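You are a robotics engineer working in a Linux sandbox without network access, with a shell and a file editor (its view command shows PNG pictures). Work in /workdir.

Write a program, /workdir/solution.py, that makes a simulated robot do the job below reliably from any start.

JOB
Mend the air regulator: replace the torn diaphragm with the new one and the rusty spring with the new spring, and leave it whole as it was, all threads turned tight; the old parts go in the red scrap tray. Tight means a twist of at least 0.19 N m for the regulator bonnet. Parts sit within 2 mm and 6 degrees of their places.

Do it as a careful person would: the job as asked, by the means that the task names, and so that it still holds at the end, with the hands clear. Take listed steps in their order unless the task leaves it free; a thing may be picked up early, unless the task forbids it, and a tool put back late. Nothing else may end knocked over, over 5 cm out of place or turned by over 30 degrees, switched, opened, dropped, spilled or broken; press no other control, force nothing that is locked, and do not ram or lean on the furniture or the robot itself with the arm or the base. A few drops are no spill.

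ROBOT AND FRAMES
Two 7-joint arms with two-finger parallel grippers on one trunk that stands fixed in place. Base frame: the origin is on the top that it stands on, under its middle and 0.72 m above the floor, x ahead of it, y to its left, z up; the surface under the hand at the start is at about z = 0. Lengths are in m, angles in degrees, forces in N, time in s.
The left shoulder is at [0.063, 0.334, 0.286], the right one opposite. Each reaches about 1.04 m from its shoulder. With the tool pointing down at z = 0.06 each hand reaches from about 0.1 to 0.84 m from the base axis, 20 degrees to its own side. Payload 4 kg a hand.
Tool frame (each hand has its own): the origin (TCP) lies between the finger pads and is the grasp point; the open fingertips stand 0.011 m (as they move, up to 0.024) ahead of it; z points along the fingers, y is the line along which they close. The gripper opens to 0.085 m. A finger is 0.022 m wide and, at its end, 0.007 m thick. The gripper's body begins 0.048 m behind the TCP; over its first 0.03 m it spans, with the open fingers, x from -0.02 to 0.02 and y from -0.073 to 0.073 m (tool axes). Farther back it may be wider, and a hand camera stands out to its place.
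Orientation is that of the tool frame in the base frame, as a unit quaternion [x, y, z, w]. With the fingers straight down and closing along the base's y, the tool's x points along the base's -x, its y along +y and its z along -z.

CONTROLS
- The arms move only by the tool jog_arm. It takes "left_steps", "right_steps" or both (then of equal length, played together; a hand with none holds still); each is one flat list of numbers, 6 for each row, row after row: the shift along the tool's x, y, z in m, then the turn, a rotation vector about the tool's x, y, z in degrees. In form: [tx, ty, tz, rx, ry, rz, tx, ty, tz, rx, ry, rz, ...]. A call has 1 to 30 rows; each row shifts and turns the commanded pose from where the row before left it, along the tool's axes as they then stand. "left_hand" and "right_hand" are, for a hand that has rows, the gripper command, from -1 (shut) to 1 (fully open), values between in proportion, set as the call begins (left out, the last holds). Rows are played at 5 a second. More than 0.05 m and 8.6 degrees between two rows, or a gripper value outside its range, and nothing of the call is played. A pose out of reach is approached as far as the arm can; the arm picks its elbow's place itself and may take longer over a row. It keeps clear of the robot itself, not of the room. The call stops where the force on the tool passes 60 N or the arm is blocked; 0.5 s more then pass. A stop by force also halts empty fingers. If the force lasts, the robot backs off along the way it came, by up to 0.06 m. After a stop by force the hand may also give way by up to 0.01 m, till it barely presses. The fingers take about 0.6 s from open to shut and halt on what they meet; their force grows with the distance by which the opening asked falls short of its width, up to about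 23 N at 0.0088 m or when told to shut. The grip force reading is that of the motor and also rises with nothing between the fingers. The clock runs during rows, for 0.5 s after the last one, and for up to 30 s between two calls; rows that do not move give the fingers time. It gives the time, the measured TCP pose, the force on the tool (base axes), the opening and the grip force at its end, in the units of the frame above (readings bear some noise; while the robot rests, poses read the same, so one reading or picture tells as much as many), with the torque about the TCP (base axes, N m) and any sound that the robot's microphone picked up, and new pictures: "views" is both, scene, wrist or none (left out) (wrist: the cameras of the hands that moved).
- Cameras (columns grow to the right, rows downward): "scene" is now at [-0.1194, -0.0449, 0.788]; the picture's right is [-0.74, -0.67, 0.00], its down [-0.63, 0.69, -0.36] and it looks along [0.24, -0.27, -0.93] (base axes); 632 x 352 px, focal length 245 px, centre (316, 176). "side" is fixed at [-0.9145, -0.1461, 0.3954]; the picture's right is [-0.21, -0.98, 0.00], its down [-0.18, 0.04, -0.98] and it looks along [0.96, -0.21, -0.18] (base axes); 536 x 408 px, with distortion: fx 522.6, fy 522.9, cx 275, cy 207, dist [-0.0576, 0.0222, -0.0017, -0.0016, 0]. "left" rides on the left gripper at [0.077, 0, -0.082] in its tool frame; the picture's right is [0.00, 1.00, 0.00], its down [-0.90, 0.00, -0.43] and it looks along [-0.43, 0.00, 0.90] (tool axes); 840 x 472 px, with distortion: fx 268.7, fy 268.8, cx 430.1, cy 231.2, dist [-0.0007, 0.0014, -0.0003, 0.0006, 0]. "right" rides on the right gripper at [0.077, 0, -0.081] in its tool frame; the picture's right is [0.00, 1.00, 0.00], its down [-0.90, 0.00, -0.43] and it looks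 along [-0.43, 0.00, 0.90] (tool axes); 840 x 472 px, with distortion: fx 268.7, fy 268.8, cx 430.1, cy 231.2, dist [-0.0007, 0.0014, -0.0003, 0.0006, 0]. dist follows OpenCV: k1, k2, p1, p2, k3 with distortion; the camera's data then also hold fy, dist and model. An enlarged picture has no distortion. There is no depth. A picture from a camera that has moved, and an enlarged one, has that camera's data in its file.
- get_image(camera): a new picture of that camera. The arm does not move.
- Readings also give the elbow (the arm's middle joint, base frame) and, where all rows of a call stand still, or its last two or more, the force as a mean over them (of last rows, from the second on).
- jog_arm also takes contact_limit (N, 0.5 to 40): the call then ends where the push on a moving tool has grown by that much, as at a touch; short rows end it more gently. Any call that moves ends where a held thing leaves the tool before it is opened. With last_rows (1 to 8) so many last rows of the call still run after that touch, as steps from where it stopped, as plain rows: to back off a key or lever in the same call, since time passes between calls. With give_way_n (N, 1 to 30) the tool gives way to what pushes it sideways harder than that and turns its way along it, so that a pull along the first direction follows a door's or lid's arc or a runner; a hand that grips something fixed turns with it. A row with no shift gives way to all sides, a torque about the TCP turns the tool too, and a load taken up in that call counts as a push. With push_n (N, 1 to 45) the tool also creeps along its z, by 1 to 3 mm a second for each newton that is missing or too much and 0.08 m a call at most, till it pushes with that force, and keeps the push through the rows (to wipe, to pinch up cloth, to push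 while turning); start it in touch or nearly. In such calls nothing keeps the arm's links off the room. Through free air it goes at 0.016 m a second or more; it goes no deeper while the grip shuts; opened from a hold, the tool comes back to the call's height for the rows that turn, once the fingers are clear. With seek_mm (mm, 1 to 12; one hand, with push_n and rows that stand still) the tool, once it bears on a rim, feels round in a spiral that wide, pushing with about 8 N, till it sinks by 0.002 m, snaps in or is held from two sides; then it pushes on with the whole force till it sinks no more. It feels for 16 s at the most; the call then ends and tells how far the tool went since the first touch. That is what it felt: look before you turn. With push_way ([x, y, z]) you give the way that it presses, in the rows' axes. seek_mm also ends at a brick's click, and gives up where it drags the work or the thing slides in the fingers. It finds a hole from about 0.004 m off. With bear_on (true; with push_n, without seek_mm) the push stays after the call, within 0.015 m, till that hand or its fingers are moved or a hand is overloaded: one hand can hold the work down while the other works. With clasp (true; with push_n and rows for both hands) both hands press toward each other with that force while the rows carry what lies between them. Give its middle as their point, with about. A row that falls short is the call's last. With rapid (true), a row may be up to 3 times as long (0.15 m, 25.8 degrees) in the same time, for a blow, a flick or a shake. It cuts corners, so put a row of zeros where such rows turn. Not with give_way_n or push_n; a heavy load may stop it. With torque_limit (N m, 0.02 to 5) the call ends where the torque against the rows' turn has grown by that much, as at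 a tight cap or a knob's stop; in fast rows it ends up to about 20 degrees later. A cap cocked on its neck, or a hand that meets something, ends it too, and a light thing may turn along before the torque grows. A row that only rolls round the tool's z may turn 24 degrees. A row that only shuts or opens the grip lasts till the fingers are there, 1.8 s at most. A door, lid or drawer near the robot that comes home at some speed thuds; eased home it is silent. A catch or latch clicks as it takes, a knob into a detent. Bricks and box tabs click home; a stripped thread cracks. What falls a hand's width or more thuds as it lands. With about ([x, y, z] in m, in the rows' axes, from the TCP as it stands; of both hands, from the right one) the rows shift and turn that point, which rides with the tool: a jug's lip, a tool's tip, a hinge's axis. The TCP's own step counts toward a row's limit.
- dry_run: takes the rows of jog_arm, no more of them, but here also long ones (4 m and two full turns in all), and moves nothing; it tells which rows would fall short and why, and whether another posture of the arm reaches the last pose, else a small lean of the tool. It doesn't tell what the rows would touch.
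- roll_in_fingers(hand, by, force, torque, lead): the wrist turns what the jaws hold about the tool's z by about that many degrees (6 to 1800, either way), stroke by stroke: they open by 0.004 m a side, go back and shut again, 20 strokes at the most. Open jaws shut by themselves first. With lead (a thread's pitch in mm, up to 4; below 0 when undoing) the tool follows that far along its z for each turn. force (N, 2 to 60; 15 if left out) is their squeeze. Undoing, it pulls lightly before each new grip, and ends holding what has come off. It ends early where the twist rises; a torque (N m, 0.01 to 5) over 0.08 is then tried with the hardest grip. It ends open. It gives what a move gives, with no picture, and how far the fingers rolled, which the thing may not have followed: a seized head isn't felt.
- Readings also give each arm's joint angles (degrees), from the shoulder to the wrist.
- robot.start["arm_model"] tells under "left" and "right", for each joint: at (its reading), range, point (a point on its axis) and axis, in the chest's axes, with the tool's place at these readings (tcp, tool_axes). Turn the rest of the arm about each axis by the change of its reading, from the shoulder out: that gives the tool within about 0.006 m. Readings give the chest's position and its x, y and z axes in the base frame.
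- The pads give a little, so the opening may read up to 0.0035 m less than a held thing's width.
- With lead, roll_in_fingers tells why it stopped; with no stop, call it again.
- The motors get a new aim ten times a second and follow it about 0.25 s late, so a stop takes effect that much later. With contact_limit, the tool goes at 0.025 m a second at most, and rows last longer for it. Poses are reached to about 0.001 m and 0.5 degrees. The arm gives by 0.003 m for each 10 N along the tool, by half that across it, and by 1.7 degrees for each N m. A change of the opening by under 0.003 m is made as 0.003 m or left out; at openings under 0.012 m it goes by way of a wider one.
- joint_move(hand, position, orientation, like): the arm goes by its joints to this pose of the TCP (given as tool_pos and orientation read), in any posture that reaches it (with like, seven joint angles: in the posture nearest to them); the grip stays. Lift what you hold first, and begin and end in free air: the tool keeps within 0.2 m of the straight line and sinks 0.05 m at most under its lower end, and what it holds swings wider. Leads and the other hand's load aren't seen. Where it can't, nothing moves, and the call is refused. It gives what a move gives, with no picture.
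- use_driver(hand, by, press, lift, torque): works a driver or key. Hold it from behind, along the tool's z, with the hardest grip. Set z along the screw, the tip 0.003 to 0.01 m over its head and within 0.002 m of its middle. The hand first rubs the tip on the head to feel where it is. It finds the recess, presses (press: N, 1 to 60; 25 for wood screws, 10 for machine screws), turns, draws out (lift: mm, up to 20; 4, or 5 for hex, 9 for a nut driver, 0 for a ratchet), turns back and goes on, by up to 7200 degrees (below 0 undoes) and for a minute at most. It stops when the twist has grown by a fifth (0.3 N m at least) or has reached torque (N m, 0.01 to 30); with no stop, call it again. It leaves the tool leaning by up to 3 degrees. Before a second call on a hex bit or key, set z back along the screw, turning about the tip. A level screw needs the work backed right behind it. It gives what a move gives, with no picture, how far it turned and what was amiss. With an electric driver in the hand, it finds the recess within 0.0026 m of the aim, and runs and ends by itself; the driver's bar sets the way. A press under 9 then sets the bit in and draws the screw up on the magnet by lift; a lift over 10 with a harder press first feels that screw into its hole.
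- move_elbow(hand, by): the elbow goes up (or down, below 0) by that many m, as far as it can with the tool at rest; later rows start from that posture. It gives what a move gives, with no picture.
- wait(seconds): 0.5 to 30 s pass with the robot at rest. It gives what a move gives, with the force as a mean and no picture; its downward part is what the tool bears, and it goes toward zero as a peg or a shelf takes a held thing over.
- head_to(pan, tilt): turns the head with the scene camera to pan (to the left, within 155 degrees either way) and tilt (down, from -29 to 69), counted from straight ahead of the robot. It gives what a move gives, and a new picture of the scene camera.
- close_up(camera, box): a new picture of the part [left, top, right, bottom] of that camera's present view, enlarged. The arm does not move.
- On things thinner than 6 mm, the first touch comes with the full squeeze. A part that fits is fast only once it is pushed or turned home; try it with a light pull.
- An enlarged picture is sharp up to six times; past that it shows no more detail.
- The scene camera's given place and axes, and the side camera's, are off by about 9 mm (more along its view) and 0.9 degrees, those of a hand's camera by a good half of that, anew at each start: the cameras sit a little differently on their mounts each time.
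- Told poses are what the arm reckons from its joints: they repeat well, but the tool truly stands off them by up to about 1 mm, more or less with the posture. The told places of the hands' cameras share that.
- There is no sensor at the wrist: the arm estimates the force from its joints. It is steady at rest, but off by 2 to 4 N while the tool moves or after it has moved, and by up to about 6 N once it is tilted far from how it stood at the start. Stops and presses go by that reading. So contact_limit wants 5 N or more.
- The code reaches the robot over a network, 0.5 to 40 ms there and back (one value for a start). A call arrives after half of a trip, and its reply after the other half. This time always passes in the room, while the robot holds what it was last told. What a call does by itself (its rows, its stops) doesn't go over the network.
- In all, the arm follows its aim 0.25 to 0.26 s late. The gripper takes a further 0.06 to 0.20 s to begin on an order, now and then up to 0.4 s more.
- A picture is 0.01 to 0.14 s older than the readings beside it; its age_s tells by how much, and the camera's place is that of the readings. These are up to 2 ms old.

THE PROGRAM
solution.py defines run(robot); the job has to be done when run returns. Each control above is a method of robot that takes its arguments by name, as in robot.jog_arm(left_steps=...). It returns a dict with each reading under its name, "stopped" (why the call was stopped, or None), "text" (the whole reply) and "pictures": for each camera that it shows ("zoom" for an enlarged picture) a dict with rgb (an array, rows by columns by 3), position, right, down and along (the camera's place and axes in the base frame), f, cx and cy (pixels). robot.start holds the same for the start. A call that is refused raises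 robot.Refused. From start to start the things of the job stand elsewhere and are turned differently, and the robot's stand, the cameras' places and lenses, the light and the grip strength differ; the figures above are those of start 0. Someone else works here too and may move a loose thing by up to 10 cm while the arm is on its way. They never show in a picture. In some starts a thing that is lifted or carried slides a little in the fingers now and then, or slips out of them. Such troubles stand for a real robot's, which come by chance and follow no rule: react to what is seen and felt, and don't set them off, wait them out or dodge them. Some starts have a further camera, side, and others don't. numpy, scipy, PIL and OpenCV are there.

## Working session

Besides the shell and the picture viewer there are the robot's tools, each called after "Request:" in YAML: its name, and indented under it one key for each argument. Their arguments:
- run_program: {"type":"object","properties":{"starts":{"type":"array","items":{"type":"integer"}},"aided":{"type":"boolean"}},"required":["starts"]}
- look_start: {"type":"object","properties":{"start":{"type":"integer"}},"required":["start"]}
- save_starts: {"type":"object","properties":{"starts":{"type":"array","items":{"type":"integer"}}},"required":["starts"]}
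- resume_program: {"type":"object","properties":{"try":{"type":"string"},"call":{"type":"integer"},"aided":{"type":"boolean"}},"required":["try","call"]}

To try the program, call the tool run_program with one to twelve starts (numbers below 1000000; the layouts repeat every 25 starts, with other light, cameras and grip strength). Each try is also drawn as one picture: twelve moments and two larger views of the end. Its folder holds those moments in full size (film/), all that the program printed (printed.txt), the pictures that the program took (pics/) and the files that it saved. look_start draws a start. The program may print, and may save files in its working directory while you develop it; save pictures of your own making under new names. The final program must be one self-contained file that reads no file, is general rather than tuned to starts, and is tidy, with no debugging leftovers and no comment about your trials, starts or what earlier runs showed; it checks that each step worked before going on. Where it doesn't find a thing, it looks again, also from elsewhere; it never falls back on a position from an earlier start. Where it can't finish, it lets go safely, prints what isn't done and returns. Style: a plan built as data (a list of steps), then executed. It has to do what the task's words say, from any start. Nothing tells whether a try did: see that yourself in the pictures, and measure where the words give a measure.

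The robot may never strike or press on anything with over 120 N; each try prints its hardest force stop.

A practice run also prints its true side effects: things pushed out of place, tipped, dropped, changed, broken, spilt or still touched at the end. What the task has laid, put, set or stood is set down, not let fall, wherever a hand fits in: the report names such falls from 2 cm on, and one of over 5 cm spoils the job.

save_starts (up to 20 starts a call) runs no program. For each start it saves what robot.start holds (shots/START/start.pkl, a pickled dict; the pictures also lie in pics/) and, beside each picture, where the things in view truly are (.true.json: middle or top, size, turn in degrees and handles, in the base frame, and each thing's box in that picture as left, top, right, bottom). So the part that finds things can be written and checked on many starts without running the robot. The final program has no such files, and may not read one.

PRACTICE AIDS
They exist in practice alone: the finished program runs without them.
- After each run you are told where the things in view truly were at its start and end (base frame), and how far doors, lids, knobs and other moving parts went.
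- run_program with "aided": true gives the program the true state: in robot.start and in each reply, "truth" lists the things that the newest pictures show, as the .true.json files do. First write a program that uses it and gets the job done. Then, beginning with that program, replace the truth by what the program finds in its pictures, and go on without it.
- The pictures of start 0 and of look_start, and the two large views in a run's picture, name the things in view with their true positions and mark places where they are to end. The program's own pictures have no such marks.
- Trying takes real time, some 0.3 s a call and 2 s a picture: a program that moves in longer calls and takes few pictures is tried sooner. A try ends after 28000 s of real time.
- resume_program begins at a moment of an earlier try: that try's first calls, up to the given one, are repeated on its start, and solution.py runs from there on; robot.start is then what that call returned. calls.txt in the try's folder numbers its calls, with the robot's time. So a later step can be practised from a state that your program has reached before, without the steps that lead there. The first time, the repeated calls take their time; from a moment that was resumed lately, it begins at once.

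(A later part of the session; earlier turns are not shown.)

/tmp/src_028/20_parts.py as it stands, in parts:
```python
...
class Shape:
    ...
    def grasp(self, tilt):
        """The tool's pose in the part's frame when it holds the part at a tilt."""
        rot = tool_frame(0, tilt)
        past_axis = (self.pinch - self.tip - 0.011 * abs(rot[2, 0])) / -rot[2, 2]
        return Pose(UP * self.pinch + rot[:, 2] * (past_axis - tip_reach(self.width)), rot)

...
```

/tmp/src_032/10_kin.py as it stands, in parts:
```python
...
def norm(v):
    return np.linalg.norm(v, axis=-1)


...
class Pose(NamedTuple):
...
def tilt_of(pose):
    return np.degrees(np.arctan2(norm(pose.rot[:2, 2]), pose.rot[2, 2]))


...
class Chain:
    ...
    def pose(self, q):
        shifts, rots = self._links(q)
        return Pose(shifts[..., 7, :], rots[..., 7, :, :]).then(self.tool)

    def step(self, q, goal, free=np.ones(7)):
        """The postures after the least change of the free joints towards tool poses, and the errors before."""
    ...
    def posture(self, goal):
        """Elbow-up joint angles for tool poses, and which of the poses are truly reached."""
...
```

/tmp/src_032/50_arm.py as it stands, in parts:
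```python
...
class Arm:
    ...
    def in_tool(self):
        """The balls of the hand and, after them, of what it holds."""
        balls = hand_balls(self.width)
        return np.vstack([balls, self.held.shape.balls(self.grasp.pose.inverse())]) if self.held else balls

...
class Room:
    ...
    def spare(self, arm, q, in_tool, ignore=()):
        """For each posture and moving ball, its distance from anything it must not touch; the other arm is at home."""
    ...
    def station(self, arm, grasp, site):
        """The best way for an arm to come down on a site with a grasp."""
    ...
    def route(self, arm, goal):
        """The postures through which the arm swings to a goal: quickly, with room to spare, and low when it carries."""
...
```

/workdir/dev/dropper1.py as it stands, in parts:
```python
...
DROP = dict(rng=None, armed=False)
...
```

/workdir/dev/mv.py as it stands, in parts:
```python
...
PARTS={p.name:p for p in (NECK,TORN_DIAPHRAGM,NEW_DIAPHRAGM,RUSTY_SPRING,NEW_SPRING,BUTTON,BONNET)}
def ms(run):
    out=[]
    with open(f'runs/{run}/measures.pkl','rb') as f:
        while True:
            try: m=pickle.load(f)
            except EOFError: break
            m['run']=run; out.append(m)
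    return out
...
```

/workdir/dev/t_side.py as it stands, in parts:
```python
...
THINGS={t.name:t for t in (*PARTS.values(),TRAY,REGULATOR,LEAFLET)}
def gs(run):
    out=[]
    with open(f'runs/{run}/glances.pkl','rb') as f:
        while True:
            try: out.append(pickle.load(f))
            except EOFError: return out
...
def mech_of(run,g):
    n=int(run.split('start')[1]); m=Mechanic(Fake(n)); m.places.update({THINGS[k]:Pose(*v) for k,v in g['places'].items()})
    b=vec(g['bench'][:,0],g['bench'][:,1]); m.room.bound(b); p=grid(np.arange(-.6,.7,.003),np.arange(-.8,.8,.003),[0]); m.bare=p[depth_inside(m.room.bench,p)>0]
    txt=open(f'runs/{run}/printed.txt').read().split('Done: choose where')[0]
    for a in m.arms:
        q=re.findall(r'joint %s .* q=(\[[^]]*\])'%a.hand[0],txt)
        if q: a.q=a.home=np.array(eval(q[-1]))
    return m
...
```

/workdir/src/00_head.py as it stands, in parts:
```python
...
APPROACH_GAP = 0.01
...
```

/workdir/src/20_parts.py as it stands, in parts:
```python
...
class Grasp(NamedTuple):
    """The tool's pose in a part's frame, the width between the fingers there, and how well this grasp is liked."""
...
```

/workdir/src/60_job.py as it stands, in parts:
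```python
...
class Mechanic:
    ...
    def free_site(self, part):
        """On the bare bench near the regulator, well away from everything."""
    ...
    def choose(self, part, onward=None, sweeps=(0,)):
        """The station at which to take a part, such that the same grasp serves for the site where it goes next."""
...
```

Request:
run_program:
  starts: [1,2,4,6,7,8,9,10]
  aided: true

```text
start 1: the program ran to its end; ended at 483 s after 281 calls; force stops 0; side effects: none; picture: runs/033_start1/film.png
truly, at the start (base frame, m): new diaphragm middle [0.172, 0.01, 0.009], turned 39.0 degrees; new spring middle [0.239, -0.121, 0.017], turned 103.0 degrees; regulator bonnet middle [0.08, -0.085, 0.094], turned 90.0 degrees; scrap top [0.08, 0.174, 0.004], turned 116.0 degrees
truly, at the end (base frame, m): new diaphragm middle [0.08, -0.085, 0.072], turned -50.0 degrees; new spring middle [0.08, -0.086, 0.084], turned 54.0 degrees; spring button middle [-0.136, -0.269, 0.011], turned -61.0 degrees; regulator bonnet middle [0.201, -0.285, 0.037], turned -54.0 degrees; torn diaphragm middle [0.119, 0.192, 0.013], turned 48.0 degrees; rusty spring middle [0.072, 0.148, 0.021], turned 150.0 degrees; scrap top [0.08, 0.174, 0.004], turned 116.0 degrees; red scrap tray middle [0.08, 0.174, 0.015], turned 116.0 degrees
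.0 tiltNone @483
END red scrap tray [0.08, 0.174, 0.015] z[0.0, 0.03] yaw116.0 tilt0 @483
END regulator leaflet [-0.201, 0.095, 0.133] z[0.0, 0.265] yaw93.0 tilt0 @465
END torn diaphragm [0.119, 0.192, 0.013] z[0.004, 0.022] yaw48.0 tilt0 @483
END rusty spring [0.072, 0.148, 0.021] z[0.004, 0.038] yaw150.0 tilt0 @483
END spring button [-0.136, -0.269, 0.011] z[-0.004, 0.026] yaw-61.0 tilt90 @483

start 2: the program ran to its end; ended at 1150 s after 547 calls; force stops 0; side effects: none; picture: runs/033_start2/film.png
truly, at the start (base frame, m): new diaphragm middle [0.223, -0.311, 0.009], turned 133.0 degrees; new spring middle [0.129, -0.13, 0.017], turned 3.0 degrees; regulator bonnet middle [0.095, -0.209, 0.094], turned -45.0 degrees; scrap top [0.343, -0.444, 0.004], turned -54.0 degrees; regulator leaflet middle [0.425, -0.129, 0.133], turned -26.0 degrees; red scrap tray middle [0.343, -0.444, 0.015], turned -54.0 degrees
truly, at the end (base frame, m): new diaphragm middle [0.095, -0.209, 0.072], turned 103.0 degrees; new spring middle [0.095, -0.209, 0.084], turned 17.0 degrees; spring button middle [0.095, -0.209, 0.103], turned -59.0 degrees; regulator bonnet middle [0.095, -0.209, 0.094], turned 165.0 degrees; torn diaphragm middle [0.334, -0.469, 0.013], turned -65.0 degrees; rusty spring middle [0.342, -0.412, 0.021], turned -45.0 degrees; scrap top [0.343, -0.444, 0.004], turned -54.0 degrees; regulator leaflet middle [0.425, -0.129, 0.133], turned -26.0 degrees
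ne @1150
END regulator leaflet [0.425, -0.129, 0.133] z[0.0, 0.265] yaw-26.0 tilt0 @1150
END red scrap tray [0.343, -0.444, 0.015] z[0.0, 0.03] yaw-54.0 tilt0 @1140
END spring button [0.095, -0.209, 0.103] z[0.095, 0.111] yaw-59.0 tilt0 @1150
END torn diaphragm [0.334, -0.469, 0.013] z[0.004, 0.022] yaw-65.0 tilt0 @1150
END rusty spring [0.342, -0.412, 0.021] z[0.004, 0.038] yaw-45.0 tilt0 @1150

start 4: the program ran to its end; ended at 749 s after 418 calls; force stops 0; side effects: none; picture: runs/033_start4/film.png
truly, at the start (base frame, m): new diaphragm middle [0.186, 0.06, 0.009], turned -6.0 degrees; new spring middle [0.253, 0.007, 0.017], turned -16.0 degrees; regulator bonnet middle [0.08, -0.085, 0.094], turned 90.0 degrees; scrap top [0.034, 0.148, 0.004], turned 74.0 degrees
truly, at the end (base frame, m): new diaphragm middle [0.08, -0.085, 0.072], turned -36.0 degrees; new spring middle [0.079, -0.085, 0.084], turned 81.0 degrees; spring button middle [0.08, -0.085, 0.103], turned 96.0 degrees; regulator bonnet middle [0.08, -0.085, 0.094], turned -5.0 degrees; torn diaphragm middle [-0.003, 0.16, 0.013], turned 5.0 degrees; rusty spring middle [0.048, 0.124, 0.021], turned 50.0 degrees; scrap top [0.034, 0.148, 0.004], turned 74.0 degrees
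e yaw74.0 tiltNone @749
END red scrap tray [0.034, 0.148, 0.015] z[0.0, 0.03] yaw74.0 tilt0 @744
END regulator leaflet [-0.223, 0.047, 0.133] z[0.0, 0.265] yaw86.0 tilt0 @744
END torn diaphragm [-0.003, 0.16, 0.013] z[0.004, 0.022] yaw5.0 tilt0 @749
END rusty spring [0.048, 0.124, 0.021] z[0.004, 0.038] yaw50.0 tilt0 @749
END spring button [0.08, -0.085, 0.103] z[0.095, 0.111] yaw96.0 tilt0 @749

start 6: the program ran to its end; ended at 739 s after 377 calls; force stops 0; side effects: rg button is still touched; picture: runs/033_start6/film.png
truly, at the start (base frame, m): new diaphragm middle [0.164, -0.334, 0.009], turned 120.0 degrees; new spring middle [0.133, -0.155, 0.017], turned 180.0 degrees; regulator bonnet middle [0.095, -0.209, 0.094], turned -45.0 degrees; scrap top [0.302, -0.457, 0.004], turned -67.0 degrees; regulator leaflet middle [0.341, -0.124, 0.133], turned -52.0 degrees; red scrap tray middle [0.302, -0.457, 0.015], turned -67.0 degrees
truly, at the end (base frame, m): new diaphragm middle [0.095, -0.208, 0.072], turned 110.0 degrees; new spring middle [0.095, -0.208, 0.084], turned 44.0 degrees; spring button middle [0.208, 0.237, 0.252], turned -50.0 degrees; regulator bonnet middle [-0.105, -0.146, 0.037], turned 124.0 degrees; torn diaphragm middle [0.29, -0.481, 0.013], turned -5.0 degrees; rusty spring middle [0.312, -0.428, 0.021], turned -5.0 degrees; scrap top [0.302, -0.457, 0.004], turned -67.0 degrees; regulator leaflet middle [0.341, -0.124, 0.133], turned -52.0 degrees
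.0 tiltNone @739
END regulator leaflet [0.341, -0.124, 0.133] z[0.0, 0.265] yaw-52.0 tilt0 @739
END red scrap tray [0.302, -0.457, 0.015] z[0.0, 0.03] yaw-67.0 tilt0 @733
END spring button [0.208, 0.237, 0.252] z[0.239, 0.265] yaw-50.0 tilt20 @739
END torn diaphragm [0.29, -0.481, 0.013] z[0.004, 0.022] yaw-5.0 tilt0 @739
END rusty spring [0.312, -0.428, 0.021] z[0.004, 0.038] yaw-5.0 tilt0 @739

start 7: the program ran to its end; ended at 1048 s after 592 calls; force stops 0; side effects: none; picture: runs/033_start7/film.png
truly, at the start (base frame, m): new diaphragm middle [0.197, 0.279, 0.009], turned 17.0 degrees; new spring middle [0.24, 0.125, 0.017], turned -35.0 degrees; regulator bonnet middle [0.13, 0.165, 0.094], turned 90.0 degrees; scrap top [0.209, 0.469, 0.004], turned 75.0 degrees; red scrap tray middle [0.209, 0.469, 0.015], turned 75.0 degrees
truly, at the end (base frame, m): new diaphragm middle [0.13, 0.165, 0.072], turned 12.0 degrees; new spring middle [0.13, 0.165, 0.084], turned -5.0 degrees; spring button middle [0.131, -0.015, 0.008], turned -33.0 degrees; regulator bonnet middle [-0.009, 0.185, 0.037], turned -91.0 degrees; torn diaphragm middle [0.232, 0.485, 0.013], turned -120.0 degrees; rusty spring middle [0.204, 0.451, 0.021], turned -140.0 degrees; scrap top [0.209, 0.469, 0.004], turned 75.0 degrees; red scrap tray middle [0.209, 0.469, 0.015], turned 75.0 degrees
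iltNone @1048
END red scrap tray [0.209, 0.469, 0.015] z[0.0, 0.03] yaw75.0 tilt0 @1048
END regulator leaflet [-0.211, 0.289, 0.133] z[0.0, 0.265] yaw84.0 tilt0 @1024
END torn diaphragm [0.232, 0.485, 0.013] z[0.004, 0.022] yaw-120.0 tilt0 @1048
END rusty spring [0.204, 0.451, 0.021] z[0.004, 0.038] yaw-140.0 tilt0 @1048
END spring button [0.131, -0.015, 0.008] z[0.0, 0.016] yaw-33.0 tilt0 @1048

start 8: the program ran to its end; ended at 787 s after 473 calls; force stops 0; side effects: none; picture: runs/033_start8/film.png
truly, at the start (base frame, m): new diaphragm middle [0.209, -0.089, 0.009], turned -56.0 degrees; new spring middle [0.166, 0.041, 0.017], turned -59.0 degrees; regulator bonnet middle [0.08, -0.085, 0.094], turned 90.0 degrees; scrap top [0.123, 0.174, 0.004], turned 83.0 degrees
truly, at the end (base frame, m): new diaphragm middle [0.08, -0.085, 0.072], turned -56.0 degrees; new spring middle [0.08, -0.085, 0.084], turned -51.0 degrees; spring button middle [0.08, -0.085, 0.103], turned 72.0 degrees; regulator bonnet middle [0.08, -0.085, 0.094], turned -13.0 degrees; torn diaphragm middle [0.164, 0.17, 0.013], turned 149.0 degrees; rusty spring middle [0.103, 0.159, 0.021], turned 40.0 degrees; scrap top [0.123, 0.174, 0.004], turned 83.0 degrees
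 yaw83.0 tiltNone @786
END red scrap tray [0.123, 0.174, 0.015] z[0.0, 0.03] yaw83.0 tilt0 @783
END regulator leaflet [-0.176, 0.185, 0.133] z[0.0, 0.265] yaw91.0 tilt0 @783
END torn diaphragm [0.164, 0.17, 0.013] z[0.004, 0.022] yaw149.0 tilt0 @786
END rusty spring [0.103, 0.159, 0.021] z[0.004, 0.038] yaw40.0 tilt0 @786
END spring button [0.08, -0.085, 0.103] z[0.095, 0.111] yaw72.0 tilt0 @786

start 9: the program ran to its end; ended at 796 s after 336 calls; force stops 0; side effects: rg button on the floor; picture: runs/033_start9/film.png
truly, at the start (base frame, m): new diaphragm middle [0.225, -0.124, 0.009], turned 138.0 degrees; new spring middle [0.047, -0.088, 0.017], turned -168.0 degrees; regulator bonnet middle [0.08, -0.185, 0.094], turned 90.0 degrees; scrap top [0.113, 0.14, 0.004], turned 104.0 degrees
truly, at the end (base frame, m): new diaphragm middle [0.08, -0.185, 0.072], turned -170.0 degrees; new spring middle [0.081, -0.185, 0.084], turned -98.0 degrees; spring button middle [0.655, -0.353, -0.71], turned -43.0 degrees; regulator bonnet middle [-0.06, -0.226, 0.037], turned -60.0 degrees; torn diaphragm middle [0.091, 0.155, 0.013], turned 50.0 degrees; rusty spring middle [0.139, 0.126, 0.021], turned 20.0 degrees; scrap top [0.113, 0.14, 0.004], turned 104.0 degrees
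.0 tiltNone @796
END red scrap tray [0.113, 0.14, 0.015] z[0.0, 0.03] yaw104.0 tilt0 @783
END regulator leaflet [-0.251, -0.162, 0.133] z[0.0, 0.265] yaw79.0 tilt0 @771
END spring button [0.655, -0.353, -0.71] z[-0.727, -0.693] yaw-43.0 tilt51 @796
END torn diaphragm [0.091, 0.155, 0.013] z[0.004, 0.022] yaw50.0 tilt0 @796
END rusty spring [0.139, 0.126, 0.021] z[0.004, 0.038] yaw20.0 tilt0 @796

start 10: the program ran to its end; ended at 631 s after 355 calls; force stops 0; side effects: none; picture: runs/033_start10/film.png
truly, at the start (base frame, m): new diaphragm middle [0.055, -0.096, 0.009], turned -113.0 degrees; new spring middle [0.271, -0.337, 0.017], turned 97.0 degrees; regulator bonnet middle [0.095, -0.209, 0.094], turned -45.0 degrees; scrap top [0.299, -0.492, 0.004], turned -18.0 degrees; regulator leaflet middle [0.407, -0.053, 0.133], turned -46.0 degrees; red scrap tray middle [0.299, -0.492, 0.015], turned -18.0 degrees
truly, at the end (base frame, m): new diaphragm middle [0.096, -0.208, 0.072], turned -33.0 degrees; new spring middle [0.096, -0.208, 0.084], turned 56.0 degrees; regulator bonnet middle [0.095, -0.209, 0.094], turned 154.0 degrees; torn diaphragm middle [0.296, -0.512, 0.013], turned -5.0 degrees; rusty spring middle [0.315, -0.455, 0.021], turned 15.0 degrees; scrap top [0.299, -0.493, 0.004], turned -18.0 degrees; regulator leaflet middle [0.407, -0.053, 0.133], turned -46.0 degrees
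0 tiltNone @631
END regulator leaflet [0.407, -0.053, 0.133] z[0.0, 0.265] yaw-46.0 tilt0 @631
END red scrap tray [0.299, -0.493, 0.015] z[0.0, 0.03] yaw-18.0 tilt0 @622
END spring button [0.096, -0.209, 0.103] z[0.095, 0.111] yaw-48.0 tilt0 @631
END torn diaphragm [0.296, -0.512, 0.013] z[0.004, 0.022] yaw-5.0 tilt0 @631
END rusty spring [0.315, -0.455, 0.021] z[0.004, 0.038] yaw15.0 tilt0 @631
```

```bash
cd /workdir && cat > dev/story.sh <<'EOF'
#!/bin/bash
# story.sh RUN_start [width] [lines]: choices, troubles and weak or tilted measures
grep -E "Trouble|Not done|REFUSED|DROP|CHOOSE.*rest=[1-9]|STOP.*(blocked|passed)|Error|^  M[0-9]+ .*( ok .*tilt=([1-9][0-9]|[6-9])|HELD.* NO | NO  )" runs/$1/printed.txt | sed 's/jog_a //; s/cpu=.*//; s/truth=//; s/while trying to //; s/{.*} //; s/moved=\[[^]]*\] //; s/  */ /g; s/spring button/button/g; s/regulator bonnet/bonnet/g' | cut -c1-${2:-150} | head -${3:-40}
EOF
chmod +x dev/story.sh; for s in 1 6 7 9; do echo == $s; dev/story.sh 033_start$s; done
```

```text
== 1
 DROP button from [-0.0233 -0.212 0.0583]
Trouble lay the button aside: the button slipped in the fingers.
 M10 button sup=0.32 ok pos=[ 0.0108 -0.1664 0.016 ] tilt=180.0 err=[ 0.8 -1.4 -0. ] [0.01, -0.165, 0.008] z[0.0, 0.016] yaw137.0 tilt180 @232 
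 CHOOSE button left mark=0.47 lean=25 rest=180 
 M31 button sup=0.58 ok pos=[ 0.0104 -0.1652 0.0155] tilt=180.0 err=[ 0.4 -0.2 -0.5] [0.01, -0.165, 0.008] z[0.0, 0.016] yaw137.0 tilt180 @398 
 M32 button HELD sup=0.50 ok pos=[ 0.0107 -0.1654 0.0662] tilt=179.1 err=[-0.4 -0.4 0.2] [0.011, -0.165, 0.058] z[0.05, 0.066] yaw137.0 tilt180 @407 
Trouble put the button back: the left arm has no free way.
 M33 button HELD sup=0.50 ok pos=[ 0.0109 -0.1654 0.0662] tilt=178.2 err=[-0.4 -0.4 0.2] [0.011, -0.165, 0.058] z[0.05, 0.066] yaw137.0 tilt180 @413 
 M34 button HELD sup=0.54 ok pos=[-0.1287 -0.2646 0.061 ] tilt=88.1 err=[ 0.4 0.4 -0.7] [-0.136, -0.269, 0.062] z[0.046, 0.078] yaw-61.0 tilt88 @430 
 M35 button sup=0.50 ok pos=[-0.1278 -0.2651 0.0112] tilt=90.0 err=[1.2 0. 0.2] [-0.136, -0.269, 0.011] z[-0.004, 0.026] yaw-61.0 tilt90 @441 
 CHOOSE button left mark=0.53 lean=-30 rest=90 
Trouble put the button back: the left arm has no free way.
 CHOOSE button left mark=0.53 lean=-30 rest=90 
Trouble put the button back: the left arm has no free way.
 CHOOSE button left mark=0.53 lean=-30 rest=90 
Trouble put the button back: the left arm has no free way.
 CHOOSE button left mark=0.53 lean=-30 rest=90 
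Trouble put the button back: the left arm has no free way.
 CHOOSE button left mark=0.53 lean=-30 rest=90 
Trouble put the button back: the left arm has no free way.
Not done: put the button back; put the bonnet back; screw the bonnet tight; take the hands away.
== 6
 M2 new spring sup=0.05 NO pos=[0.163 0.0678 0. ] tilt=0.0 err=[ 30. 222.8 0. ] [0.133, -0.155, 0.017] z[0.0, 0.034] yaw180.0 tilt0 @24 
 M3 new spring sup=0.08 NO pos=[ 0.1082 0.1003 -0. ] tilt=0.0 err=[-24.8 255.3 -0. ] [0.133, -0.155, 0.017] z[0.0, 0.034] yaw180.0 tilt0 @24 
 M4 new spring sup=0.03 NO pos=[ 0.0283 -0.4201 -0. ] tilt=0.0 err=[-104.7 -265.1 -0. ] [0.133, -0.155, 0.017] z[0.0, 0.034] yaw180.0 tilt0 @33 
 DROP button from [-0.069 0.1472 0.0474]
Trouble lay the button aside: the button slipped in the fingers.
 M12 button sup=0.36 ok pos=[-0.0247 0.1834 0.0159] tilt=180.0 err=[-0.7 0.4 -0.1] [-0.024, 0.183, 0.008] z[0.0, 0.016] yaw134.0 tilt180 @252 
 M27 new spring sup=0.09 NO pos=[ 0.1311 -0.1561 0.0001] tilt=0.0 err=[-80.9 22.9 0.1] [0.212, -0.179, 0.017] z[0.0, 0.034] yaw174.0 tilt0 @370 
Trouble fit the new spring: the new spring is not where it was.
 CHOOSE button left mark=0.61 lean=45 rest=180 
 M39 button sup=0.54 ok pos=[-0.0238 0.1824 0.0161] tilt=180.0 err=[ 0.2 -0.6 0.1] [-0.024, 0.183, 0.008] z[0.0, 0.016] yaw134.0 tilt180 @564 
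 M40 button HELD sup=0.39 ok pos=[-0.0235 0.1828 0.0663] tilt=179.3 err=[ 0.4 -0.2 0.3] [-0.024, 0.183, 0.058] z[0.05, 0.066] yaw134.0 tilt180 @573 
 M41 button HELD sup=0.31 ok pos=[ 0.2079 -0.3287 0.0631] tilt=91.5 err=[1.3 0.4 1.9] [0.208, -0.337, 0.061] z[0.046, 0.077] yaw-170.0 tilt90 @588 
 M42 button sup=0.40 ok pos=[ 0.2071 -0.3307 0.0112] tilt=90.0 err=[0.5 0.4 0.2] [0.208, -0.339, 0.011] z[-0.004, 0.026] yaw-170.0 tilt90 @599 
 CHOOSE button left mark=0.51 lean=-0 rest=90 
 M43 button sup=0.57 ok pos=[ 0.2074 -0.3306 0.011 ] tilt=90.0 err=[0.8 0.6 0. ] [0.208, -0.339, 0.011] z[-0.004, 0.026] yaw-170.0 tilt90 @608 
 M44 button HELD sup=0.48 ok pos=[ 0.2073 -0.3304 0.061 ] tilt=89.7 err=[0.6 0.7 0.1] [0.208, -0.339, 0.061] z[0.046, 0.076] yaw-170.0 tilt90 @617 
 M45 button HELD sup=0.51 ok pos=[ 0.2092 -0.3488 0.0554] tilt=56.8 err=[ 1.2 0.5 -0.2] [0.208, -0.356, 0.06] z[0.043, 0.078] yaw161.0 tilt57 @624 
 M46 button sup=0.32 ok pos=[ 0.2098 -0.3476 0.0061] tilt=57.0 err=[1.2 0.7 0.5] [0.209, -0.355, 0.01] z[-0.007, 0.027] yaw157.0 tilt51 @635 
 CHOOSE button left mark=0.66 lean=-0 rest=57 
 M47 button sup=0.40 ok pos=[ 0.2098 -0.3468 0.0059] tilt=57.0 err=[1.2 1.5 0.3] [0.209, -0.355, 0.01] z[-0.007, 0.027] yaw157.0 tilt51 @643 
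 M48 button HELD sup=0.46 ok pos=[ 0.2097 -0.3474 0.0543] tilt=52.3 err=[ 1.1 1.2 -0.8] [0.209, -0.355, 0.06] z[0.042, 0.077] yaw156.0 tilt51 @652 
Trouble put the button back: the left arm has no free way.
 M49 button HELD sup=0.49 ok pos=[ 0.2097 -0.3475 0.0542] tilt=51.8 err=[ 1.1 1.2 -0.9] [0.209, -0.355, 0.06] z[0.042, 0.077] yaw156.0 tilt51 @659 
Trouble put the button back: the left arm has no free way.
 M50 button HELD sup=0.48 ok pos=[ 0.2096 -0.3475 0.0542] tilt=51.6 err=[ 1.1 1.2 -0.9] [0.209, -0.355, 0.06] z[0.042, 0.077] yaw156.0 tilt51 @665 
Trouble put the button back: the left arm has no free way.
 M51 button HELD sup=0.48 ok pos=[ 0.2096 -0.3475 0.0542] tilt=51.6 err=[ 1.1 1.2 -0.9] [0.209, -0.355, 0.06] z[0.042, 0.077] yaw156.0 tilt51 @672 
Trouble put the button back: the left arm has no free way.
 M52 button HELD sup=0.48 ok pos=[ 0.2096 -0.3475 0.0542] tilt=51.6 err=[ 1.1 1.2 -0.9] [0.209, -0.355, 0.06] z[0.042, 0.077] yaw156.0 tilt51 @679 
Trouble put the button back: the left arm has no free way.
 M53 button HELD sup=0.49 ok pos=[ 0.2096 -0.3475 0.0542] tilt=51.6 err=[ 1.1 1.2 -0.9] [0.209, -0.355, 0.06] z[0.042, 0.077] yaw156.0 tilt51 @685 
Trouble put the button back: the left arm has no free way.
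 M54 button HELD sup=0.48 ok pos=[ 0.2096 -0.3475 0.0542] tilt=51.6 err=[ 1.1 1.2 -0.9] [0.209, -0.355, 0.06] z[0.042, 0.077] yaw156.0 tilt51 @691 
Trouble let go safely: the left arm has no free way.
 M55 button HELD sup=0.49 ok pos=[ 0.2096 -0.3475 0.0542] tilt=51.6 err=[ 1.1 1.2 -0.9] [0.209, -0.355, 0.06] z[0.042, 0.077] yaw156.0 tilt51 @697 
Trouble let go safely: the left arm has no free way.
 M56 button HELD sup=0.48 ok pos=[ 0.2096 -0.3475 0.0542] tilt=51.6 err=[ 1.1 1.2 -0.9] [0.209, -0.355, 0.06] z[0.042, 0.077] yaw156.0 tilt51 @704 
Trouble let go safely: the left arm has no free way.
 M57 button HELD sup=0.49 ok pos=[ 0.2095 -0.3475 0.0542] tilt=51.6 err=[ 1.1 1.2 -0.9] [0.209, -0.355, 0.06] z[0.042, 0.077] yaw156.0 tilt51 @711 
Trouble let go safely: the left arm has no free way.
== 7
 M1 new diaphragm sup=0.14 NO pos=[ 0.2507 0.1176 -0. ] tilt=0.0 err=[ 53.7 -161.4 -0. ] [0.197, 0.279, 0.009] z[0.0, 0.018] yaw17.0 tilt0 @22 
 M2 new diaphragm sup=0.12 NO pos=[-0.1927 -0.098 -0. ] tilt=0.0 err=[-389.7 -377. -0. ] [0.197, 0.279, 0.009] z[0.0, 0.018] yaw17.0 tilt0 @22 
 M3 new diaphragm sup=0.10 NO pos=[0.2461 0.1177 0. ] tilt=0.0 err=[ 49.1 -161.3 0. ] [0.197, 0.279, 0.009] z[0.0, 0.018] yaw17.0 tilt0 @30 
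 DROP button from [0.2002 0.0392 0.0691]
Trouble lay the button aside: the button slipped in the fingers.
 M12 button sup=0.37 ok pos=[0.2358 0.0749 0.0159] tilt=180.0 err=[-0.2 -0.1 -0.1] [0.236, 0.075, 0.008] z[0.0, 0.016] yaw-170.0 tilt180 @224 
 CHOOSE button right mark=0.69 lean=-45 rest=180 
 M33 button sup=0.57 ok pos=[0.2377 0.0752 0.0155] tilt=180.0 err=[ 1.7 0.2 -0.5] [0.236, 0.075, 0.008] z[0.0, 0.016] yaw-170.0 tilt180 @394 
 M34 button HELD sup=0.57 ok pos=[0.2378 0.0745 0.0646] tilt=179.3 err=[ 1.8 -0.4 -0.4] [0.236, 0.075, 0.057] z[0.049, 0.065] yaw-170.0 tilt180 @404 
 REFUSED joint_move it found no way there; nothing moved [71.26569001387699, 30.154963853581535, 0.0, 100.16014142370364, 3.211518495388958, 37.276960
Trouble put the button back: the button slipped in the fingers.
 M36 button sup=0.40 ok pos=[0.244 0.034 0.0159] tilt=180.0 err=[-2. 0. -0.1] [0.246, 0.034, 0.008] z[0.0, 0.016] yaw152.0 tilt180 @425 
 CHOOSE button right mark=0.27 lean=-45 rest=180 
 M37 button sup=0.61 ok pos=[0.2454 0.0339 0.0153] tilt=180.0 err=[-0.6 -0.1 -0.7] [0.246, 0.034, 0.008] z[0.0, 0.016] yaw152.0 tilt180 @442 
 M38 button HELD sup=0.53 ok pos=[0.2452 0.0333 0.0645] tilt=177.9 err=[-0.5 -0.8 -1.5] [0.246, 0.034, 0.058] z[0.05, 0.066] yaw152.0 tilt180 @451 
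 M39 button HELD sup=0.65 ok pos=[ 0.1206 -0.0157 0.0611] tilt=88.3 err=[-1.4 0.3 0.3] [0.114, -0.016, 0.061] z[0.048, 0.074] yaw76.0 tilt88 @462 
 M40 button sup=0.48 ok pos=[ 0.1214 -0.015 0.0108] tilt=90.0 err=[-0.6 1.1 -0.2] [0.114, -0.016, 0.011] z[-0.002, 0.024] yaw90.0 tilt90 @473 
 CHOOSE button right mark=0.99 lean=30 rest=90 
 M41 button sup=0.49 ok pos=[ 0.1213 -0.0152 0.0104] tilt=90.0 err=[-0.7 0.9 -0.6] [0.114, -0.016, 0.011] z[-0.002, 0.024] yaw90.0 tilt90 @478 
 M42 button HELD sup=0.46 ok pos=[ 0.1211 -0.0151 0.061 ] tilt=89.9 err=[-0.9 1. -0. ] [0.114, -0.016, 0.061] z[0.048, 0.074] yaw89.0 tilt90 @487 
 M43 button HELD sup=0.46 ok pos=[ 0.1812 -0.0155 0.0605] tilt=90.0 err=[-0.8 0.5 -0.5] [0.174, -0.016, 0.061] z[0.048, 0.074] yaw88.0 tilt90 @490 
 M44 button sup=0.45 ok pos=[ 0.1812 -0.0156 0.0105] tilt=90.0 err=[-0.8 0.4 -0.5] [0.174, -0.016, 0.011] z[-0.002, 0.024] yaw90.0 tilt90 @501 
 CHOOSE button right mark=0.87 lean=-0 rest=90 
 M45 button sup=0.50 ok pos=[ 0.1813 -0.016 0.0103] tilt=90.0 err=[-0.7 0. -0.7] [0.174, -0.016, 0.011] z[-0.002, 0.024] yaw90.0 tilt90 @509 
 M46 button HELD sup=0.55 ok pos=[ 0.1797 -0.0162 0.0595] tilt=90.8 err=[-1.3 -0.2 -1.6] [0.173, -0.016, 0.061] z[0.048, 0.074] yaw90.0 tilt90 @519 
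 M47 button HELD sup=0.53 ok pos=[0.2422 0.0045 0.0559] tilt=57.0 err=[-1.6 -0.9 -0.7] [0.238, 0.002, 0.061] z[0.046, 0.076] yaw46.0 tilt56 @525 
 M48 button sup=0.38 ok pos=[0.246 0.0046 0.0054] tilt=57.0 err=[-0. 0.1 -0.3] [0.241, 0.0, 0.01] z[-0.005, 0.025] yaw25.0 tilt52 @536 
 CHOOSE button right mark=0.81 lean=-10 rest=57 
 M49 button sup=0.31 ok pos=[0.2453 0.0044 0.0053] tilt=57.0 err=[-0.6 -0.1 -0.4] [0.241, 0.0, 0.01] z[-0.005, 0.025] yaw25.0 tilt52 @544 
 M50 button HELD sup=0.42 ok pos=[0.2457 0.0047 0.0546] tilt=51.8 err=[ 0. 0.5 -0.5] [0.241, 0.0, 0.06] z[0.045, 0.075] yaw25.0 tilt52 @553 
 M51 button HELD sup=0.40 ok pos=[ 0.1304 -0.0155 0.051 ] tilt=6.4 err=[0.5 0.5 0.9] [0.129, -0.016, 0.058] z[0.05, 0.066] yaw-10.0 tilt0 @559 
Trouble put the button back: the button cannot be stood up.
Trouble put the button back: the button does not go home.
Trouble put the button back: the button does not go home.
Trouble put the button back: the button does not go home.
Trouble put the button back: the button does not go home.
Not done: put the button back; put the bonnet back; screw the bonnet tight; take the hands away.
== 9
 M1 new diaphragm sup=0.14 NO pos=[ 0.0391 -0.0856 -0. ] tilt=0.0 err=[-185.9 38.4 -0. ] [0.225, -0.124, 0.009] z[0.0, 0.018] yaw138.0 tilt0 @31 
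 DROP button from [ 0.1269 -0.1378 0.105 ]
Trouble lay the button aside: the button slipped in the fingers.
 M13 button sup=0.25 ok pos=[ 0.0513 -0.264 0.006 ] tilt=57.0 err=[-602.3 82.4 720.3] [0.655, -0.353, -0.71] z[-0.727, -0.693] yaw-43.0 tilt51 @258 
Trouble put the button back: no hand can get at the button.
 M38 button sup=0.23 ok pos=[0.0553 0.0957 0.0151] tilt=90.0 err=[-607.4 446.7 725.1] [0.655, -0.353, -0.71] z[-0.727, -0.693] yaw-43.0 tilt51 @289 
 CHOOSE button right mark=0.60 lean=10 rest=90 
 M39 button sup=0.19 NO pos=[0.0523 0.0941 0.015 ] tilt=90.0 err=[-610.6 445.5 725. ] [0.655, -0.353, -0.71] z[-0.727, -0.693] yaw-43.0 tilt51 @289 
Trouble put the button back: the button is not where it was.
 M42 button sup=0.22 ok pos=[-0.2887 0.0485 0.0061] tilt=57.0 err=[-950.3 402.8 720.4] [0.655, -0.353, -0.71] z[-0.727, -0.693] yaw-43.0 tilt51 @289 
Trouble put the button back: no hand can get at the button.
 M45 button sup=0.23 ok pos=[-0.0849 -0.023 0.0061] tilt=57.0 err=[-733.2 328.9 720.5] [0.655, -0.353, -0.71] z[-0.727, -0.693] yaw-43.0 tilt51 @289 
Trouble put the button back: no hand can get at the button.
 M49 button sup=0.32 ok pos=[0.0241 0.1304 0.0101] tilt=57.0 err=[-624.4 485. 724.4] [0.655, -0.353, -0.71] z[-0.727, -0.693] yaw-43.0 tilt51 @289 
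 CHOOSE button right mark=0.39 lean=18 rest=57 
 M50 button sup=0.11 NO pos=[0.019 0.1255 0.0102] tilt=57.0 err=[-629.3 479.6 724.6] [0.655, -0.353, -0.71] z[-0.727, -0.693] yaw-43.0 tilt51 @289 
Trouble put the button back: the button is not where it was.
 M64 button sup=0.32 ok pos=[0.1345 0.1192 0.01 ] tilt=57.0 err=[-515.2 476.4 724.4] [0.655, -0.353, -0.71] z[-0.727, -0.693] yaw-43.0 tilt51 @749 
 CHOOSE button right mark=0.20 lean=-35 rest=57 
 M65 button sup=0.00 NO pos=[0.1345 0.1192 0.01 ] tilt=57.0 err=[-515.2 476.4 724.4] [0.655, -0.353, -0.71] z[-0.727, -0.693] yaw-43.0 tilt51 @777 
Trouble put the button back: the button is not where it was.
Not done: put the button back; put the bonnet back; screw the bonnet tight; take the hands away.
```

```bash
cd /workdir && cat > dev/t_state.py <<'EOF'
# rebuilds the planner's state at a logged measure
exec(open('/workdir/dev/t_side.py').read().split("\nif __na"+"me__")[0])
def state(run,n):
    M=ms(run)[n]; m=mech_of(run,gs(run)[-1]); m.places.clear(); m.places.update({THINGS[k]:Pose(*v) for k,v in M['places'].items()})
    arm=m.arms[M['hand']=='right']; txt=open(f'runs/{run}/printed.txt').read().split(f'  M{n} ')[0]
    q=np.array([eval(re.findall(r'joint %s .* q=(\[[^]]*\])'%arm.hand[0],txt)[-1])]); pose=Pose(*M['pose'])
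    for _ in range(6): q,e=arm.chain.step(q,Pose(pose.pos[None],pose.rot[None]))
    arm.q=q[0]; arm.pose=arm.aim=pose; arm.width=M['width']
    if M['held']: arm.held=PARTS[M['held']]; arm.grasp=Grasp(Pose(*M['grasp']),M['width']); m.places.pop(arm.held,None)
    return m,arm,PARTS[M['part']]
def explain(m,arm,a,b):
    q=np.linspace(a,b,int(abs(b-a).max())+2); sp=m.room.spare(arm,q,arm.in_tool()); tool=arm.chain.pose(q).pos
    print(f"   spare {sp.min():.3f} ball {np.unravel_index(sp.argmin(),sp.shape)} of {sp.shape} stray {norm(tool-np.linspace(tool[0],tool[-1],len(q))).max():.3f} sink {tool[:,2].min()-tool[[0,-1],2].min():.3f}")
EOF
cat > /tmp/t1.py <<'EOF'
exec(open('/workdir/dev/t_state.py').read())
for run,n in (('033_start6',49),('033_start1',32),('033_start1',35)):
    m,arm,part=state(run,n)
    s=m.room.station(arm,arm.grasp,m.free_site(part)) if arm.held else m.choose(part,m.free_site(part))
    if not arm.held: arm.width=s.grasp.width+APPROACH_GAP
    print(run,n,arm.q.round(),s.arm.hand,s.posture.round(),round(s.mark,2),s.spot.pos,tilt_of(s.spot))
    print('  ends',m.room.spare(arm,np.array([arm.q,s.posture]),arm.in_tool()).min(1)); explain(m,arm,arm.q,s.posture)
    t=time.time()
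    try: print(m.room.route(arm,s.posture).round())
    except Trouble as e: print(e)
    print(time.time()-t, arm.chain.limits.T)
EOF
python /tmp/t1.py; grep -A32 "cannot be stood" runs/033_start7/printed.txt | grep -v AFTER | cut -c1-175 | head -30
```

```text
033_start6 49 [78. 69.  1. 31. -1. 81.  9.] left [ 68.  53.   0.  99.  54. -32. -28.] 0.55 [ 0.1964 -0.3689  0.    ] 0.0
  ends [0.0149 0.0269]
   spare -0.012 ball (np.int64(26), np.int64(61)) of (114, 63) stray 0.155 sink -0.023
[[ 67.  58.   3.  41.  -3.  64.  31.]
 [ 66.  48.  -3. 100.  60. -28. -34.]
 [ 68.  53.   0.  99.  54. -32. -28.]]
0.28347063064575195 [[-175. -126. -175.    2. -175. -117. -175.]
 [ 175.  126.  175.  145.  175.  117.  175.]]
033_start1 32 [ 78.  42.  -2.  99. -35.  45. -64.] left [ 88.  60.   0. 101.  61. -54. -19.] 0.11 [-0.1483 -0.3248  0.0111] 89.99999999999999
  ends [0.0341 0.021 ]
   spare -0.071 ball (np.int64(74), np.int64(22)) of (101, 63) stray 0.205 sink -0.053
[[ 80.  34.   0.  95. -31.  56. -70.]
 [ 68.  15.   0. 121.   8.  28. -21.]
 [ 86.  56.  -1. 119.  61. -53. -56.]
 [ 88.  50.  -1. 103.  67. -50. -28.]
 [ 88.  60.   0. 101.  61. -54. -19.]]
1.1674442291259766 [[-175. -126. -175.    2. -175. -117. -175.]
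 [ 175.  126.  175.  145.  175.  117.  175.]]
033_start1 35 [ 82.  59.   1. 104.  77. -60. -19.] left [100.  43.   0.  99. -57.  20. 105.] 0.68 [-0.1284 -0.2651  0.0138] 89.99999999999999
  ends [0.0223 0.0219]
   spare -0.073 ball (np.int64(69), np.int64(22)) of (136, 52) stray 0.194 sink -0.023
the left arm has no free way
1.6711761951446533 [[-175. -126. -175.    2. -175. -117. -175.]
 [ 175.  126.  175.  145.  175.  117.  175.]]
Trouble while trying to put the spring button back: the spring button cannot be stood up.
  CHOOSE spring button right mark=0.98 lean=20 rest=0 cpu=0.2
  #351 573.7 jog_a r n1 {'right_hand': -0.245} p=[ 0.1409 -0.0151  0.0738] yaw=-0.0 tilt=49.0 F=[-0.9, -0.4, -0.9] T=[0.2, 0.09, -0.03] w=0.0312 g=0.0
  #352 575.5 joint r n1 {} p=[ 0.1333 -0.013   0.0831] yaw=19.9 tilt=19.9 F=[1.1, -0.9, 0.5] T=[0.35, 0.1, 0.02] w=0.0312 g=0.1 q=[63.2, 32.5, -0.7, 115.6, -18.2, 47.9, -29.9]
  M54 spring button sup=0.40 ok  pos=[ 0.1275 -0.0153 -0.0002] tilt=0.0 moved=[-0.  -0.2 -0.2] err=[-0.5  0.7 -0.2] truth=[0.128, -0.016, 0.008] z[0.0, 0.016] yaw-11.0 tilt0 @
  #355 577.6 jog_a r n2 {} p=[ 0.1324 -0.0132  0.073 ] yaw=19.9 tilt=20.0 F=[0.6, -0.3, 1.2] T=[0.13, -0.07, 0.05] w=0.0312 g=0.0
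  #356 579.8 jog_a r n8 {'contact_limit': 10} p=[ 0.1328 -0.0134  0.0329] yaw=19.8 tilt=20.0 F=[0.9, 0.2, 2.7] T=[0.01, 0.05, 0.03] w=0.0312 g=0.0
  #357 580.7 jog_a r n1 {'right_hand': -1.0} p=[ 0.1329 -0.0134  0.033 ] yaw=19.8 tilt=20.0 F=[0.9, 0.2, 2.7] T=[0.0, 0.05, 0.03] w=0.0216 g=33.8
  #358 582.6 jog_a r n7 {'contact_limit': 7} p=[ 0.1326 -0.0137  0.0452] yaw=19.9 tilt=20.0 F=[1.0, 0.3, 0.0] T=[-0.13, 0.15, -0.01] w=0.0216 g=33.4
  #359 584.7 jog_a r n8 {} p=[ 0.1331 -0.0138  0.0833] yaw=19.9 tilt=20.0 F=[0.9, 0.5, -1.0] T=[0.06, 0.24, 0.15] w=0.0216 g=33.7
  M55 spring button HELD sup=0.42 ok {0: 0.42, 1: 0.38} pos=[ 0.1276 -0.0156  0.0501] tilt=0.4 moved=[-0.  -0.   0.4] err=[-0.4  0.4  0.1] truth=[0.128, -0.016, 0.058] z[0.05,
  #362 588.6 joint r n1 {} p=[0.1349 0.1648 0.1775] yaw=0.1 tilt=19.6 F=[0.1, -1.2, 0.4] T=[0.25, -0.03, 0.01] w=0.0216 g=33.4 q=[69.5, 36.8, -0.7, 82.6, -19.3, 68.7, -61.7]
  M56 spring button HELD sup=0.33 ok {0: 0.33, 1: 0.28} pos=[0.129  0.1647 0.1451] tilt=1.5 moved=[-0.2  0.1  0.3] err=[-0.8  0.7  0.1] truth=[0.13, 0.164, 0.153] z[0.144, 0.1
  M57 new spring sup=0.33 ok  pos=[0.1281 0.1655 0.0652] tilt=0.0 moved=[-1.   0.5 -0.6] err=[-1.9  0.5 -1.8] truth=[0.13, 0.165, 0.084] z[0.067, 0.101] yaw-24.0 tilt0 @590 cp
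  #366 592.4 jog_a r n1 {} p=[0.1332 0.1657 0.1707] yaw=-0.4 tilt=18.1 F=[-0.1, -0.2, 1.0] T=[0.16, -0.06, -0.01] w=0.0216 g=33.9
  #367 594.3 jog_a r n7 {'contact_limit': 10} p=[0.1328 0.1653 0.1383] yaw=-0.4 tilt=18.1 F=[0.6, -0.3, 2.0] T=[0.03, 0.11, -0.08] w=0.0216 g=33.7
  #368 595.0 jog_a r n1 {} p=[0.1329 0.1653 0.1359] yaw=-0.4 tilt=18.1 F=[0.2, -0.8, 2.7] T=[0.1, -0.07, -0.13] w=0.0216 g=34.1
  #369 597.9 jog_a r n14 {'contact_limit': 5} p=[0.1334 0.1658 0.128 ] yaw=-0.4 tilt=18.1 F=[0.4, -0.7, 2.3] T=[-0.05, 0.09, -0.01] w=0.0216 g=34.0 STOP stopped in row 12 (rig
  left 0.0022
  #370 615.0 jog_a r n10 {'push_n': 8, 'seek_mm': 3} p=[0.1345 0.1654 0.1285] yaw=0.9 tilt=18.1 F=[-1.4, 1.4, 8.8] T=[0.33, 0.23, -0.04] w=0.0216 g=33.8 the right tool went si
  left 0.0027 after seek
  #371 616.5 jog_a r n5 {} p=[0.1349 0.1622 0.1714] yaw=0.3 tilt=18.2 F=[-0.4, -0.2, -0.7] T=[0.02, -0.02, 0.04] w=0.0216 g=33.4
  M58 spring button HELD sup=0.38 ok {0: 0.38, 1: 0.34} pos=[0.1303 0.1622 0.1386] tilt=2.5 moved=[ 0.4 -0.  -0.2] err=[-1.   0.2  0.5] truth=[0.131, 0.162, 0.146] z[0.138, 0.
  #373 617.9 joint r n1 {} p=[0.1359 0.1647 0.1778] yaw=-0.1 tilt=20.4 F=[0.2, -0.9, -0.3] T=[0.12, -0.03, -0.15] w=0.0216 g=33.9 q=[68.3, 37.1, -1.9, 82.3, -19.3, 68.9, -61.7
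  M59 spring button HELD sup=0.33 ok {0: 0.33, 1: 0.28} pos=[0.1299 0.1649 0.1453] tilt=0.6 moved=[-0.1 -0.   0.2] err=[-1.   0.9  0.3] truth=[0.131, 0.164, 0.153] z[0.145, 0.
  M60 new spring sup=0.33 ok  pos=[0.1275 0.1657 0.0648] tilt=0.0 moved=[-0.6  0.2 -0.4] err=[-2.5  0.7 -2.2] truth=[0.13, 0.165, 0.084] z[0.067, 0.101] yaw-21.0 tilt0 @619 cp
```

```bash
cd /workdir && cat dev/t_mc0.py dev/t_mc1.py dev/fake.py
```

```text
# record carry paths of the kinematic stand-in for Monte Carlo drop studies
exec(open('/workdir/dev/fake.py').read().split("if __na"+"me__=='__main__':\n    for n")[0])
import io,contextlib
REC={}
_sw=Arm.swing; CUR={}
_mi=Mechanic.__init__
def mi(s,r): _mi(s,r); CUR['m']=s
Mechanic.__init__=mi
def sw(s,q,goal=None):
    if s.held:
        m=CUR['m']; qs=np.linspace(s.q,q,int(abs(q-s.q).max()/19*2)+2); p=s.chain.pose(qs).then(s.grasp.pose.inverse()).pos
        REC.setdefault(CUR['n'],[]).append(dict(part=s.held.name,path=p,places={k.name:tuple(v) for k,v in m.places.items()},homes=[a.home for a in m.arms],bench=m.room.bench.points[m.room.bench.vertices]))
    return _sw(s,q,goal)
Arm.swing=sw
for n in range(25):
    CUR['n']=n; buf=io.StringIO()
    with contextlib.redirect_stdout(buf): play(n)
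    print([l for l in buf.getvalue().split('\n') if l and '  left' not in l], f"carry {sum(len(r['path']) for r in REC[n])/2:.0f}s meanz {np.vstack([r['path'] for r in REC[n]])[:,2].mean():.2f}",flush=True)
pickle.dump(REC,open('data/carry.pkl','wb'))
exec(open('/workdir/dev/t_side.py').read().split("\nif __na"+"me__=='__main__':\n    run=")[0])
REC=pickle.load(open('data/carry.pkl','rb')); rng=np.random.default_rng(1)
def cases(per):
    for n in range(25):
        m=Mechanic(Fake(n)); recs=[r for r in REC[n]]; w=np.array([len(r['path']) for r in recs],float); k=0
        while k<per:
            r=recs[rng.choice(len(recs),p=w/w.sum())]; part=PARTS[r['part']]
            m.places.clear(); m.places.update({THINGS[a]:Pose(*v) for a,v in r['places'].items()}); m.room.bound(vec(r['bench'][:,0],r['bench'][:,1]))
            for a,h in zip(m.arms,r['homes']): a.q=a.home=h
            p=m.ground(r['path'][rng.integers(len(r['path']))]+rng.normal(size=3)*.04); rest=rng.choice([t for t in part.shape.rests if t])
            bal=m.room.robot_balls()
            if m.room.distance(p+.015*UP)<part.shape.radius*.8 and p[2]==0 or m.room.distance(p+.03*UP)<min(.015,part.shape.radius*.8) or (norm(bal[:,:3]-p-.02*UP)-bal[:,3]).min()<part.shape.radius or depth_inside(m.room.bench,p)<0: continue
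            k+=1; m.places[part]=Pose(p).spun(rng.uniform(0,360)).then(part.shape.lying(rest)); yield n,m,part,rest,p
def feas(m,part,rest,leans,rolls,yaws):
    global SIDE_LEANS
    SIDE_LEANS={l:1 for l in leans}; place=m.places[part]; w=place.outer(UP*part.shape.waist)
    spots=[Pose(w,about_z(y)).then(Pose(place.pos-w,place.rot)).spun(r) for r in rolls for y in yaws]
    site=Site(part,spots,{part},[0]*len(spots),yaws=(0,) if rest%180 else ALL_ROUND); best={}
    for arm in m.arms:
        for g,l in zip(part.shape.side_grasps(rest),np.repeat(leans,2)): best[l]=max(best.get(l,-9),m.room.station(arm,g,site).mark)
    return max(best.values())>0, max(v for l,v in best.items() if l>=35)>0
L0=[55,45,35,15,0,-20]; L1=[55,45,35,25,10,0,-10,-20,-35,-50]
V={'base':(L0,[0],[0]),'leans':(L1,[0],[0]),'roll':(L1,[-20,-10,0,10,20],[0]),'yaw':(L1,[0],[-25,0,25]),'both':(L1,[-20,-10,0,10,20],[-25,0,25])}
if __name__=='__main__':
  R=[]
  for n,m,part,rest,p in cases(8):
    R.append((p[2],[feas(m,part,rest,*v) for v in V.values()]))
  for z in (0,.004,.012):
    a=np.array([r[1] for r in R if abs(r[0]-z)<1e-4]); print(z,len(a),{k:a[:,i].mean(0).round(2).tolist() for i,k in enumerate(V)})
# kinematic stand-in for checking the program's logic and routes without the simulator
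exec(open('/workdir/dev/t_plan.py').read().split("if __name__")[0])
class Sim:
    Refused=KeyError
    def __init__(s,n):
        s.start=pickle.load(open(f'shots/{n}/start.pkl','rb')); s.r=dict(s.start,stopped=None); s.t=0; s.swings=0
    def jog_arm(s,**k):
        h='left' if 'left_steps' in k else 'right'; arm=[a for a in s.m.arms if a.hand==h][0]; rows=np.reshape(k[h+'_steps'],(-1,6))
        assert norm(rows[:,:3]).max()<=.05 and norm(rows[:,3:]).max()<=8.6 and len(rows)<=30
        p=arm.pose; q=arm.q[None]
        if 'torque_limit' in k and s.bump():
            p=p.changed(np.r_[rows[0,:3],np.radians(rows[0,3:])]); s.set(h,p,arm.chain.step(q,Pose(p.pos[None],p.rot[None]))[0][0]); return dict(s.r,stopped='torque')
        for w in rows:
            p=p.changed(np.r_[w[:3],np.radians(w[3:])])
            for _ in range(3): q,e=arm.chain.step(q,Pose(p.pos[None],p.rot[None]))
        s.t+=.5+.2*len(rows); s.set(h,p,q[0])
        if h+'_hand' in k: s.r[h+'_width']=(k[h+'_hand']+1)/2*.085 or s.w
        return dict(s.r,stopped=None)
    def bump(s): s.k=getattr(s,'k',0)+1; return s.k>11
    def set(s,h,p,q): s.r.update({h+'_tool_pos':p.pos,h+'_orientation':Rotation.from_matrix(p.rot).as_quat(),h+'_joint angles':q})
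    def joint_move(s,hand,position,orientation,like):
        s.t+=abs(np.array(like)-s.r[hand+'_joint angles']).max()/19+.7; s.swings+=1
        s.set(hand,Pose(np.array(position),Rotation.from_quat(orientation).as_matrix()),np.array(like)); return s.r
    def wait(s,seconds): return s.r
def play(n):
    sim=Sim(n); m=sim.m=Mechanic(sim); room=room_of(n); m.places.update(room.places); pic=room.pic
    m.bare=pic.ground[bare_bench(pic,pic.covered_by(room.robot_balls(),0.003))]; m.room.bound(m.bare)
    for p in (NECK,TORN_DIAPHRAGM,RUSTY_SPRING,BUTTON,BONNET): m.places[p]=room.axis.raised(p.shape.seat)
    def meas(arm,part,guess,*a,**k):
        if part is not NECK: sim.w=part.shape.width
        return arm.load() if arm.held is part else guess.pose
    m.measure=meas; m.scrap=None; Mechanic.scrap2=lambda m,p: m.set_down(m.bring(m.tray_site(p))); m.check_seat=lambda *a: None; ch=m.choose; marks=[]
    def choose(part,*a,**k):
        s=ch(part,*a,**k); marks.append(f"{s.arm.hand[0]}{np.degrees(np.arctan2(-s.grasp.pose.rot[2,0],-s.grasp.pose.rot[2,2])):.0f}:{s.mark:.2f}"); return s
    m.choose=choose; t0=time.time()
    for words,step,*a in PLAN[6:]:
        try: (Mechanic.scrap2 if words.startswith('scrap') else step)(m,*a)
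        except Trouble as e: print('   TROUBLE',words,e); break
    print(n,*marks,f"sim {sim.t:.0f}s swings {sim.swings} cpu {time.time()-t0:.0f}")
if __name__=='__main__':
    for n in map(int,sys.argv[1:]) if len(sys.argv)>1 else range(25): play(n)
```

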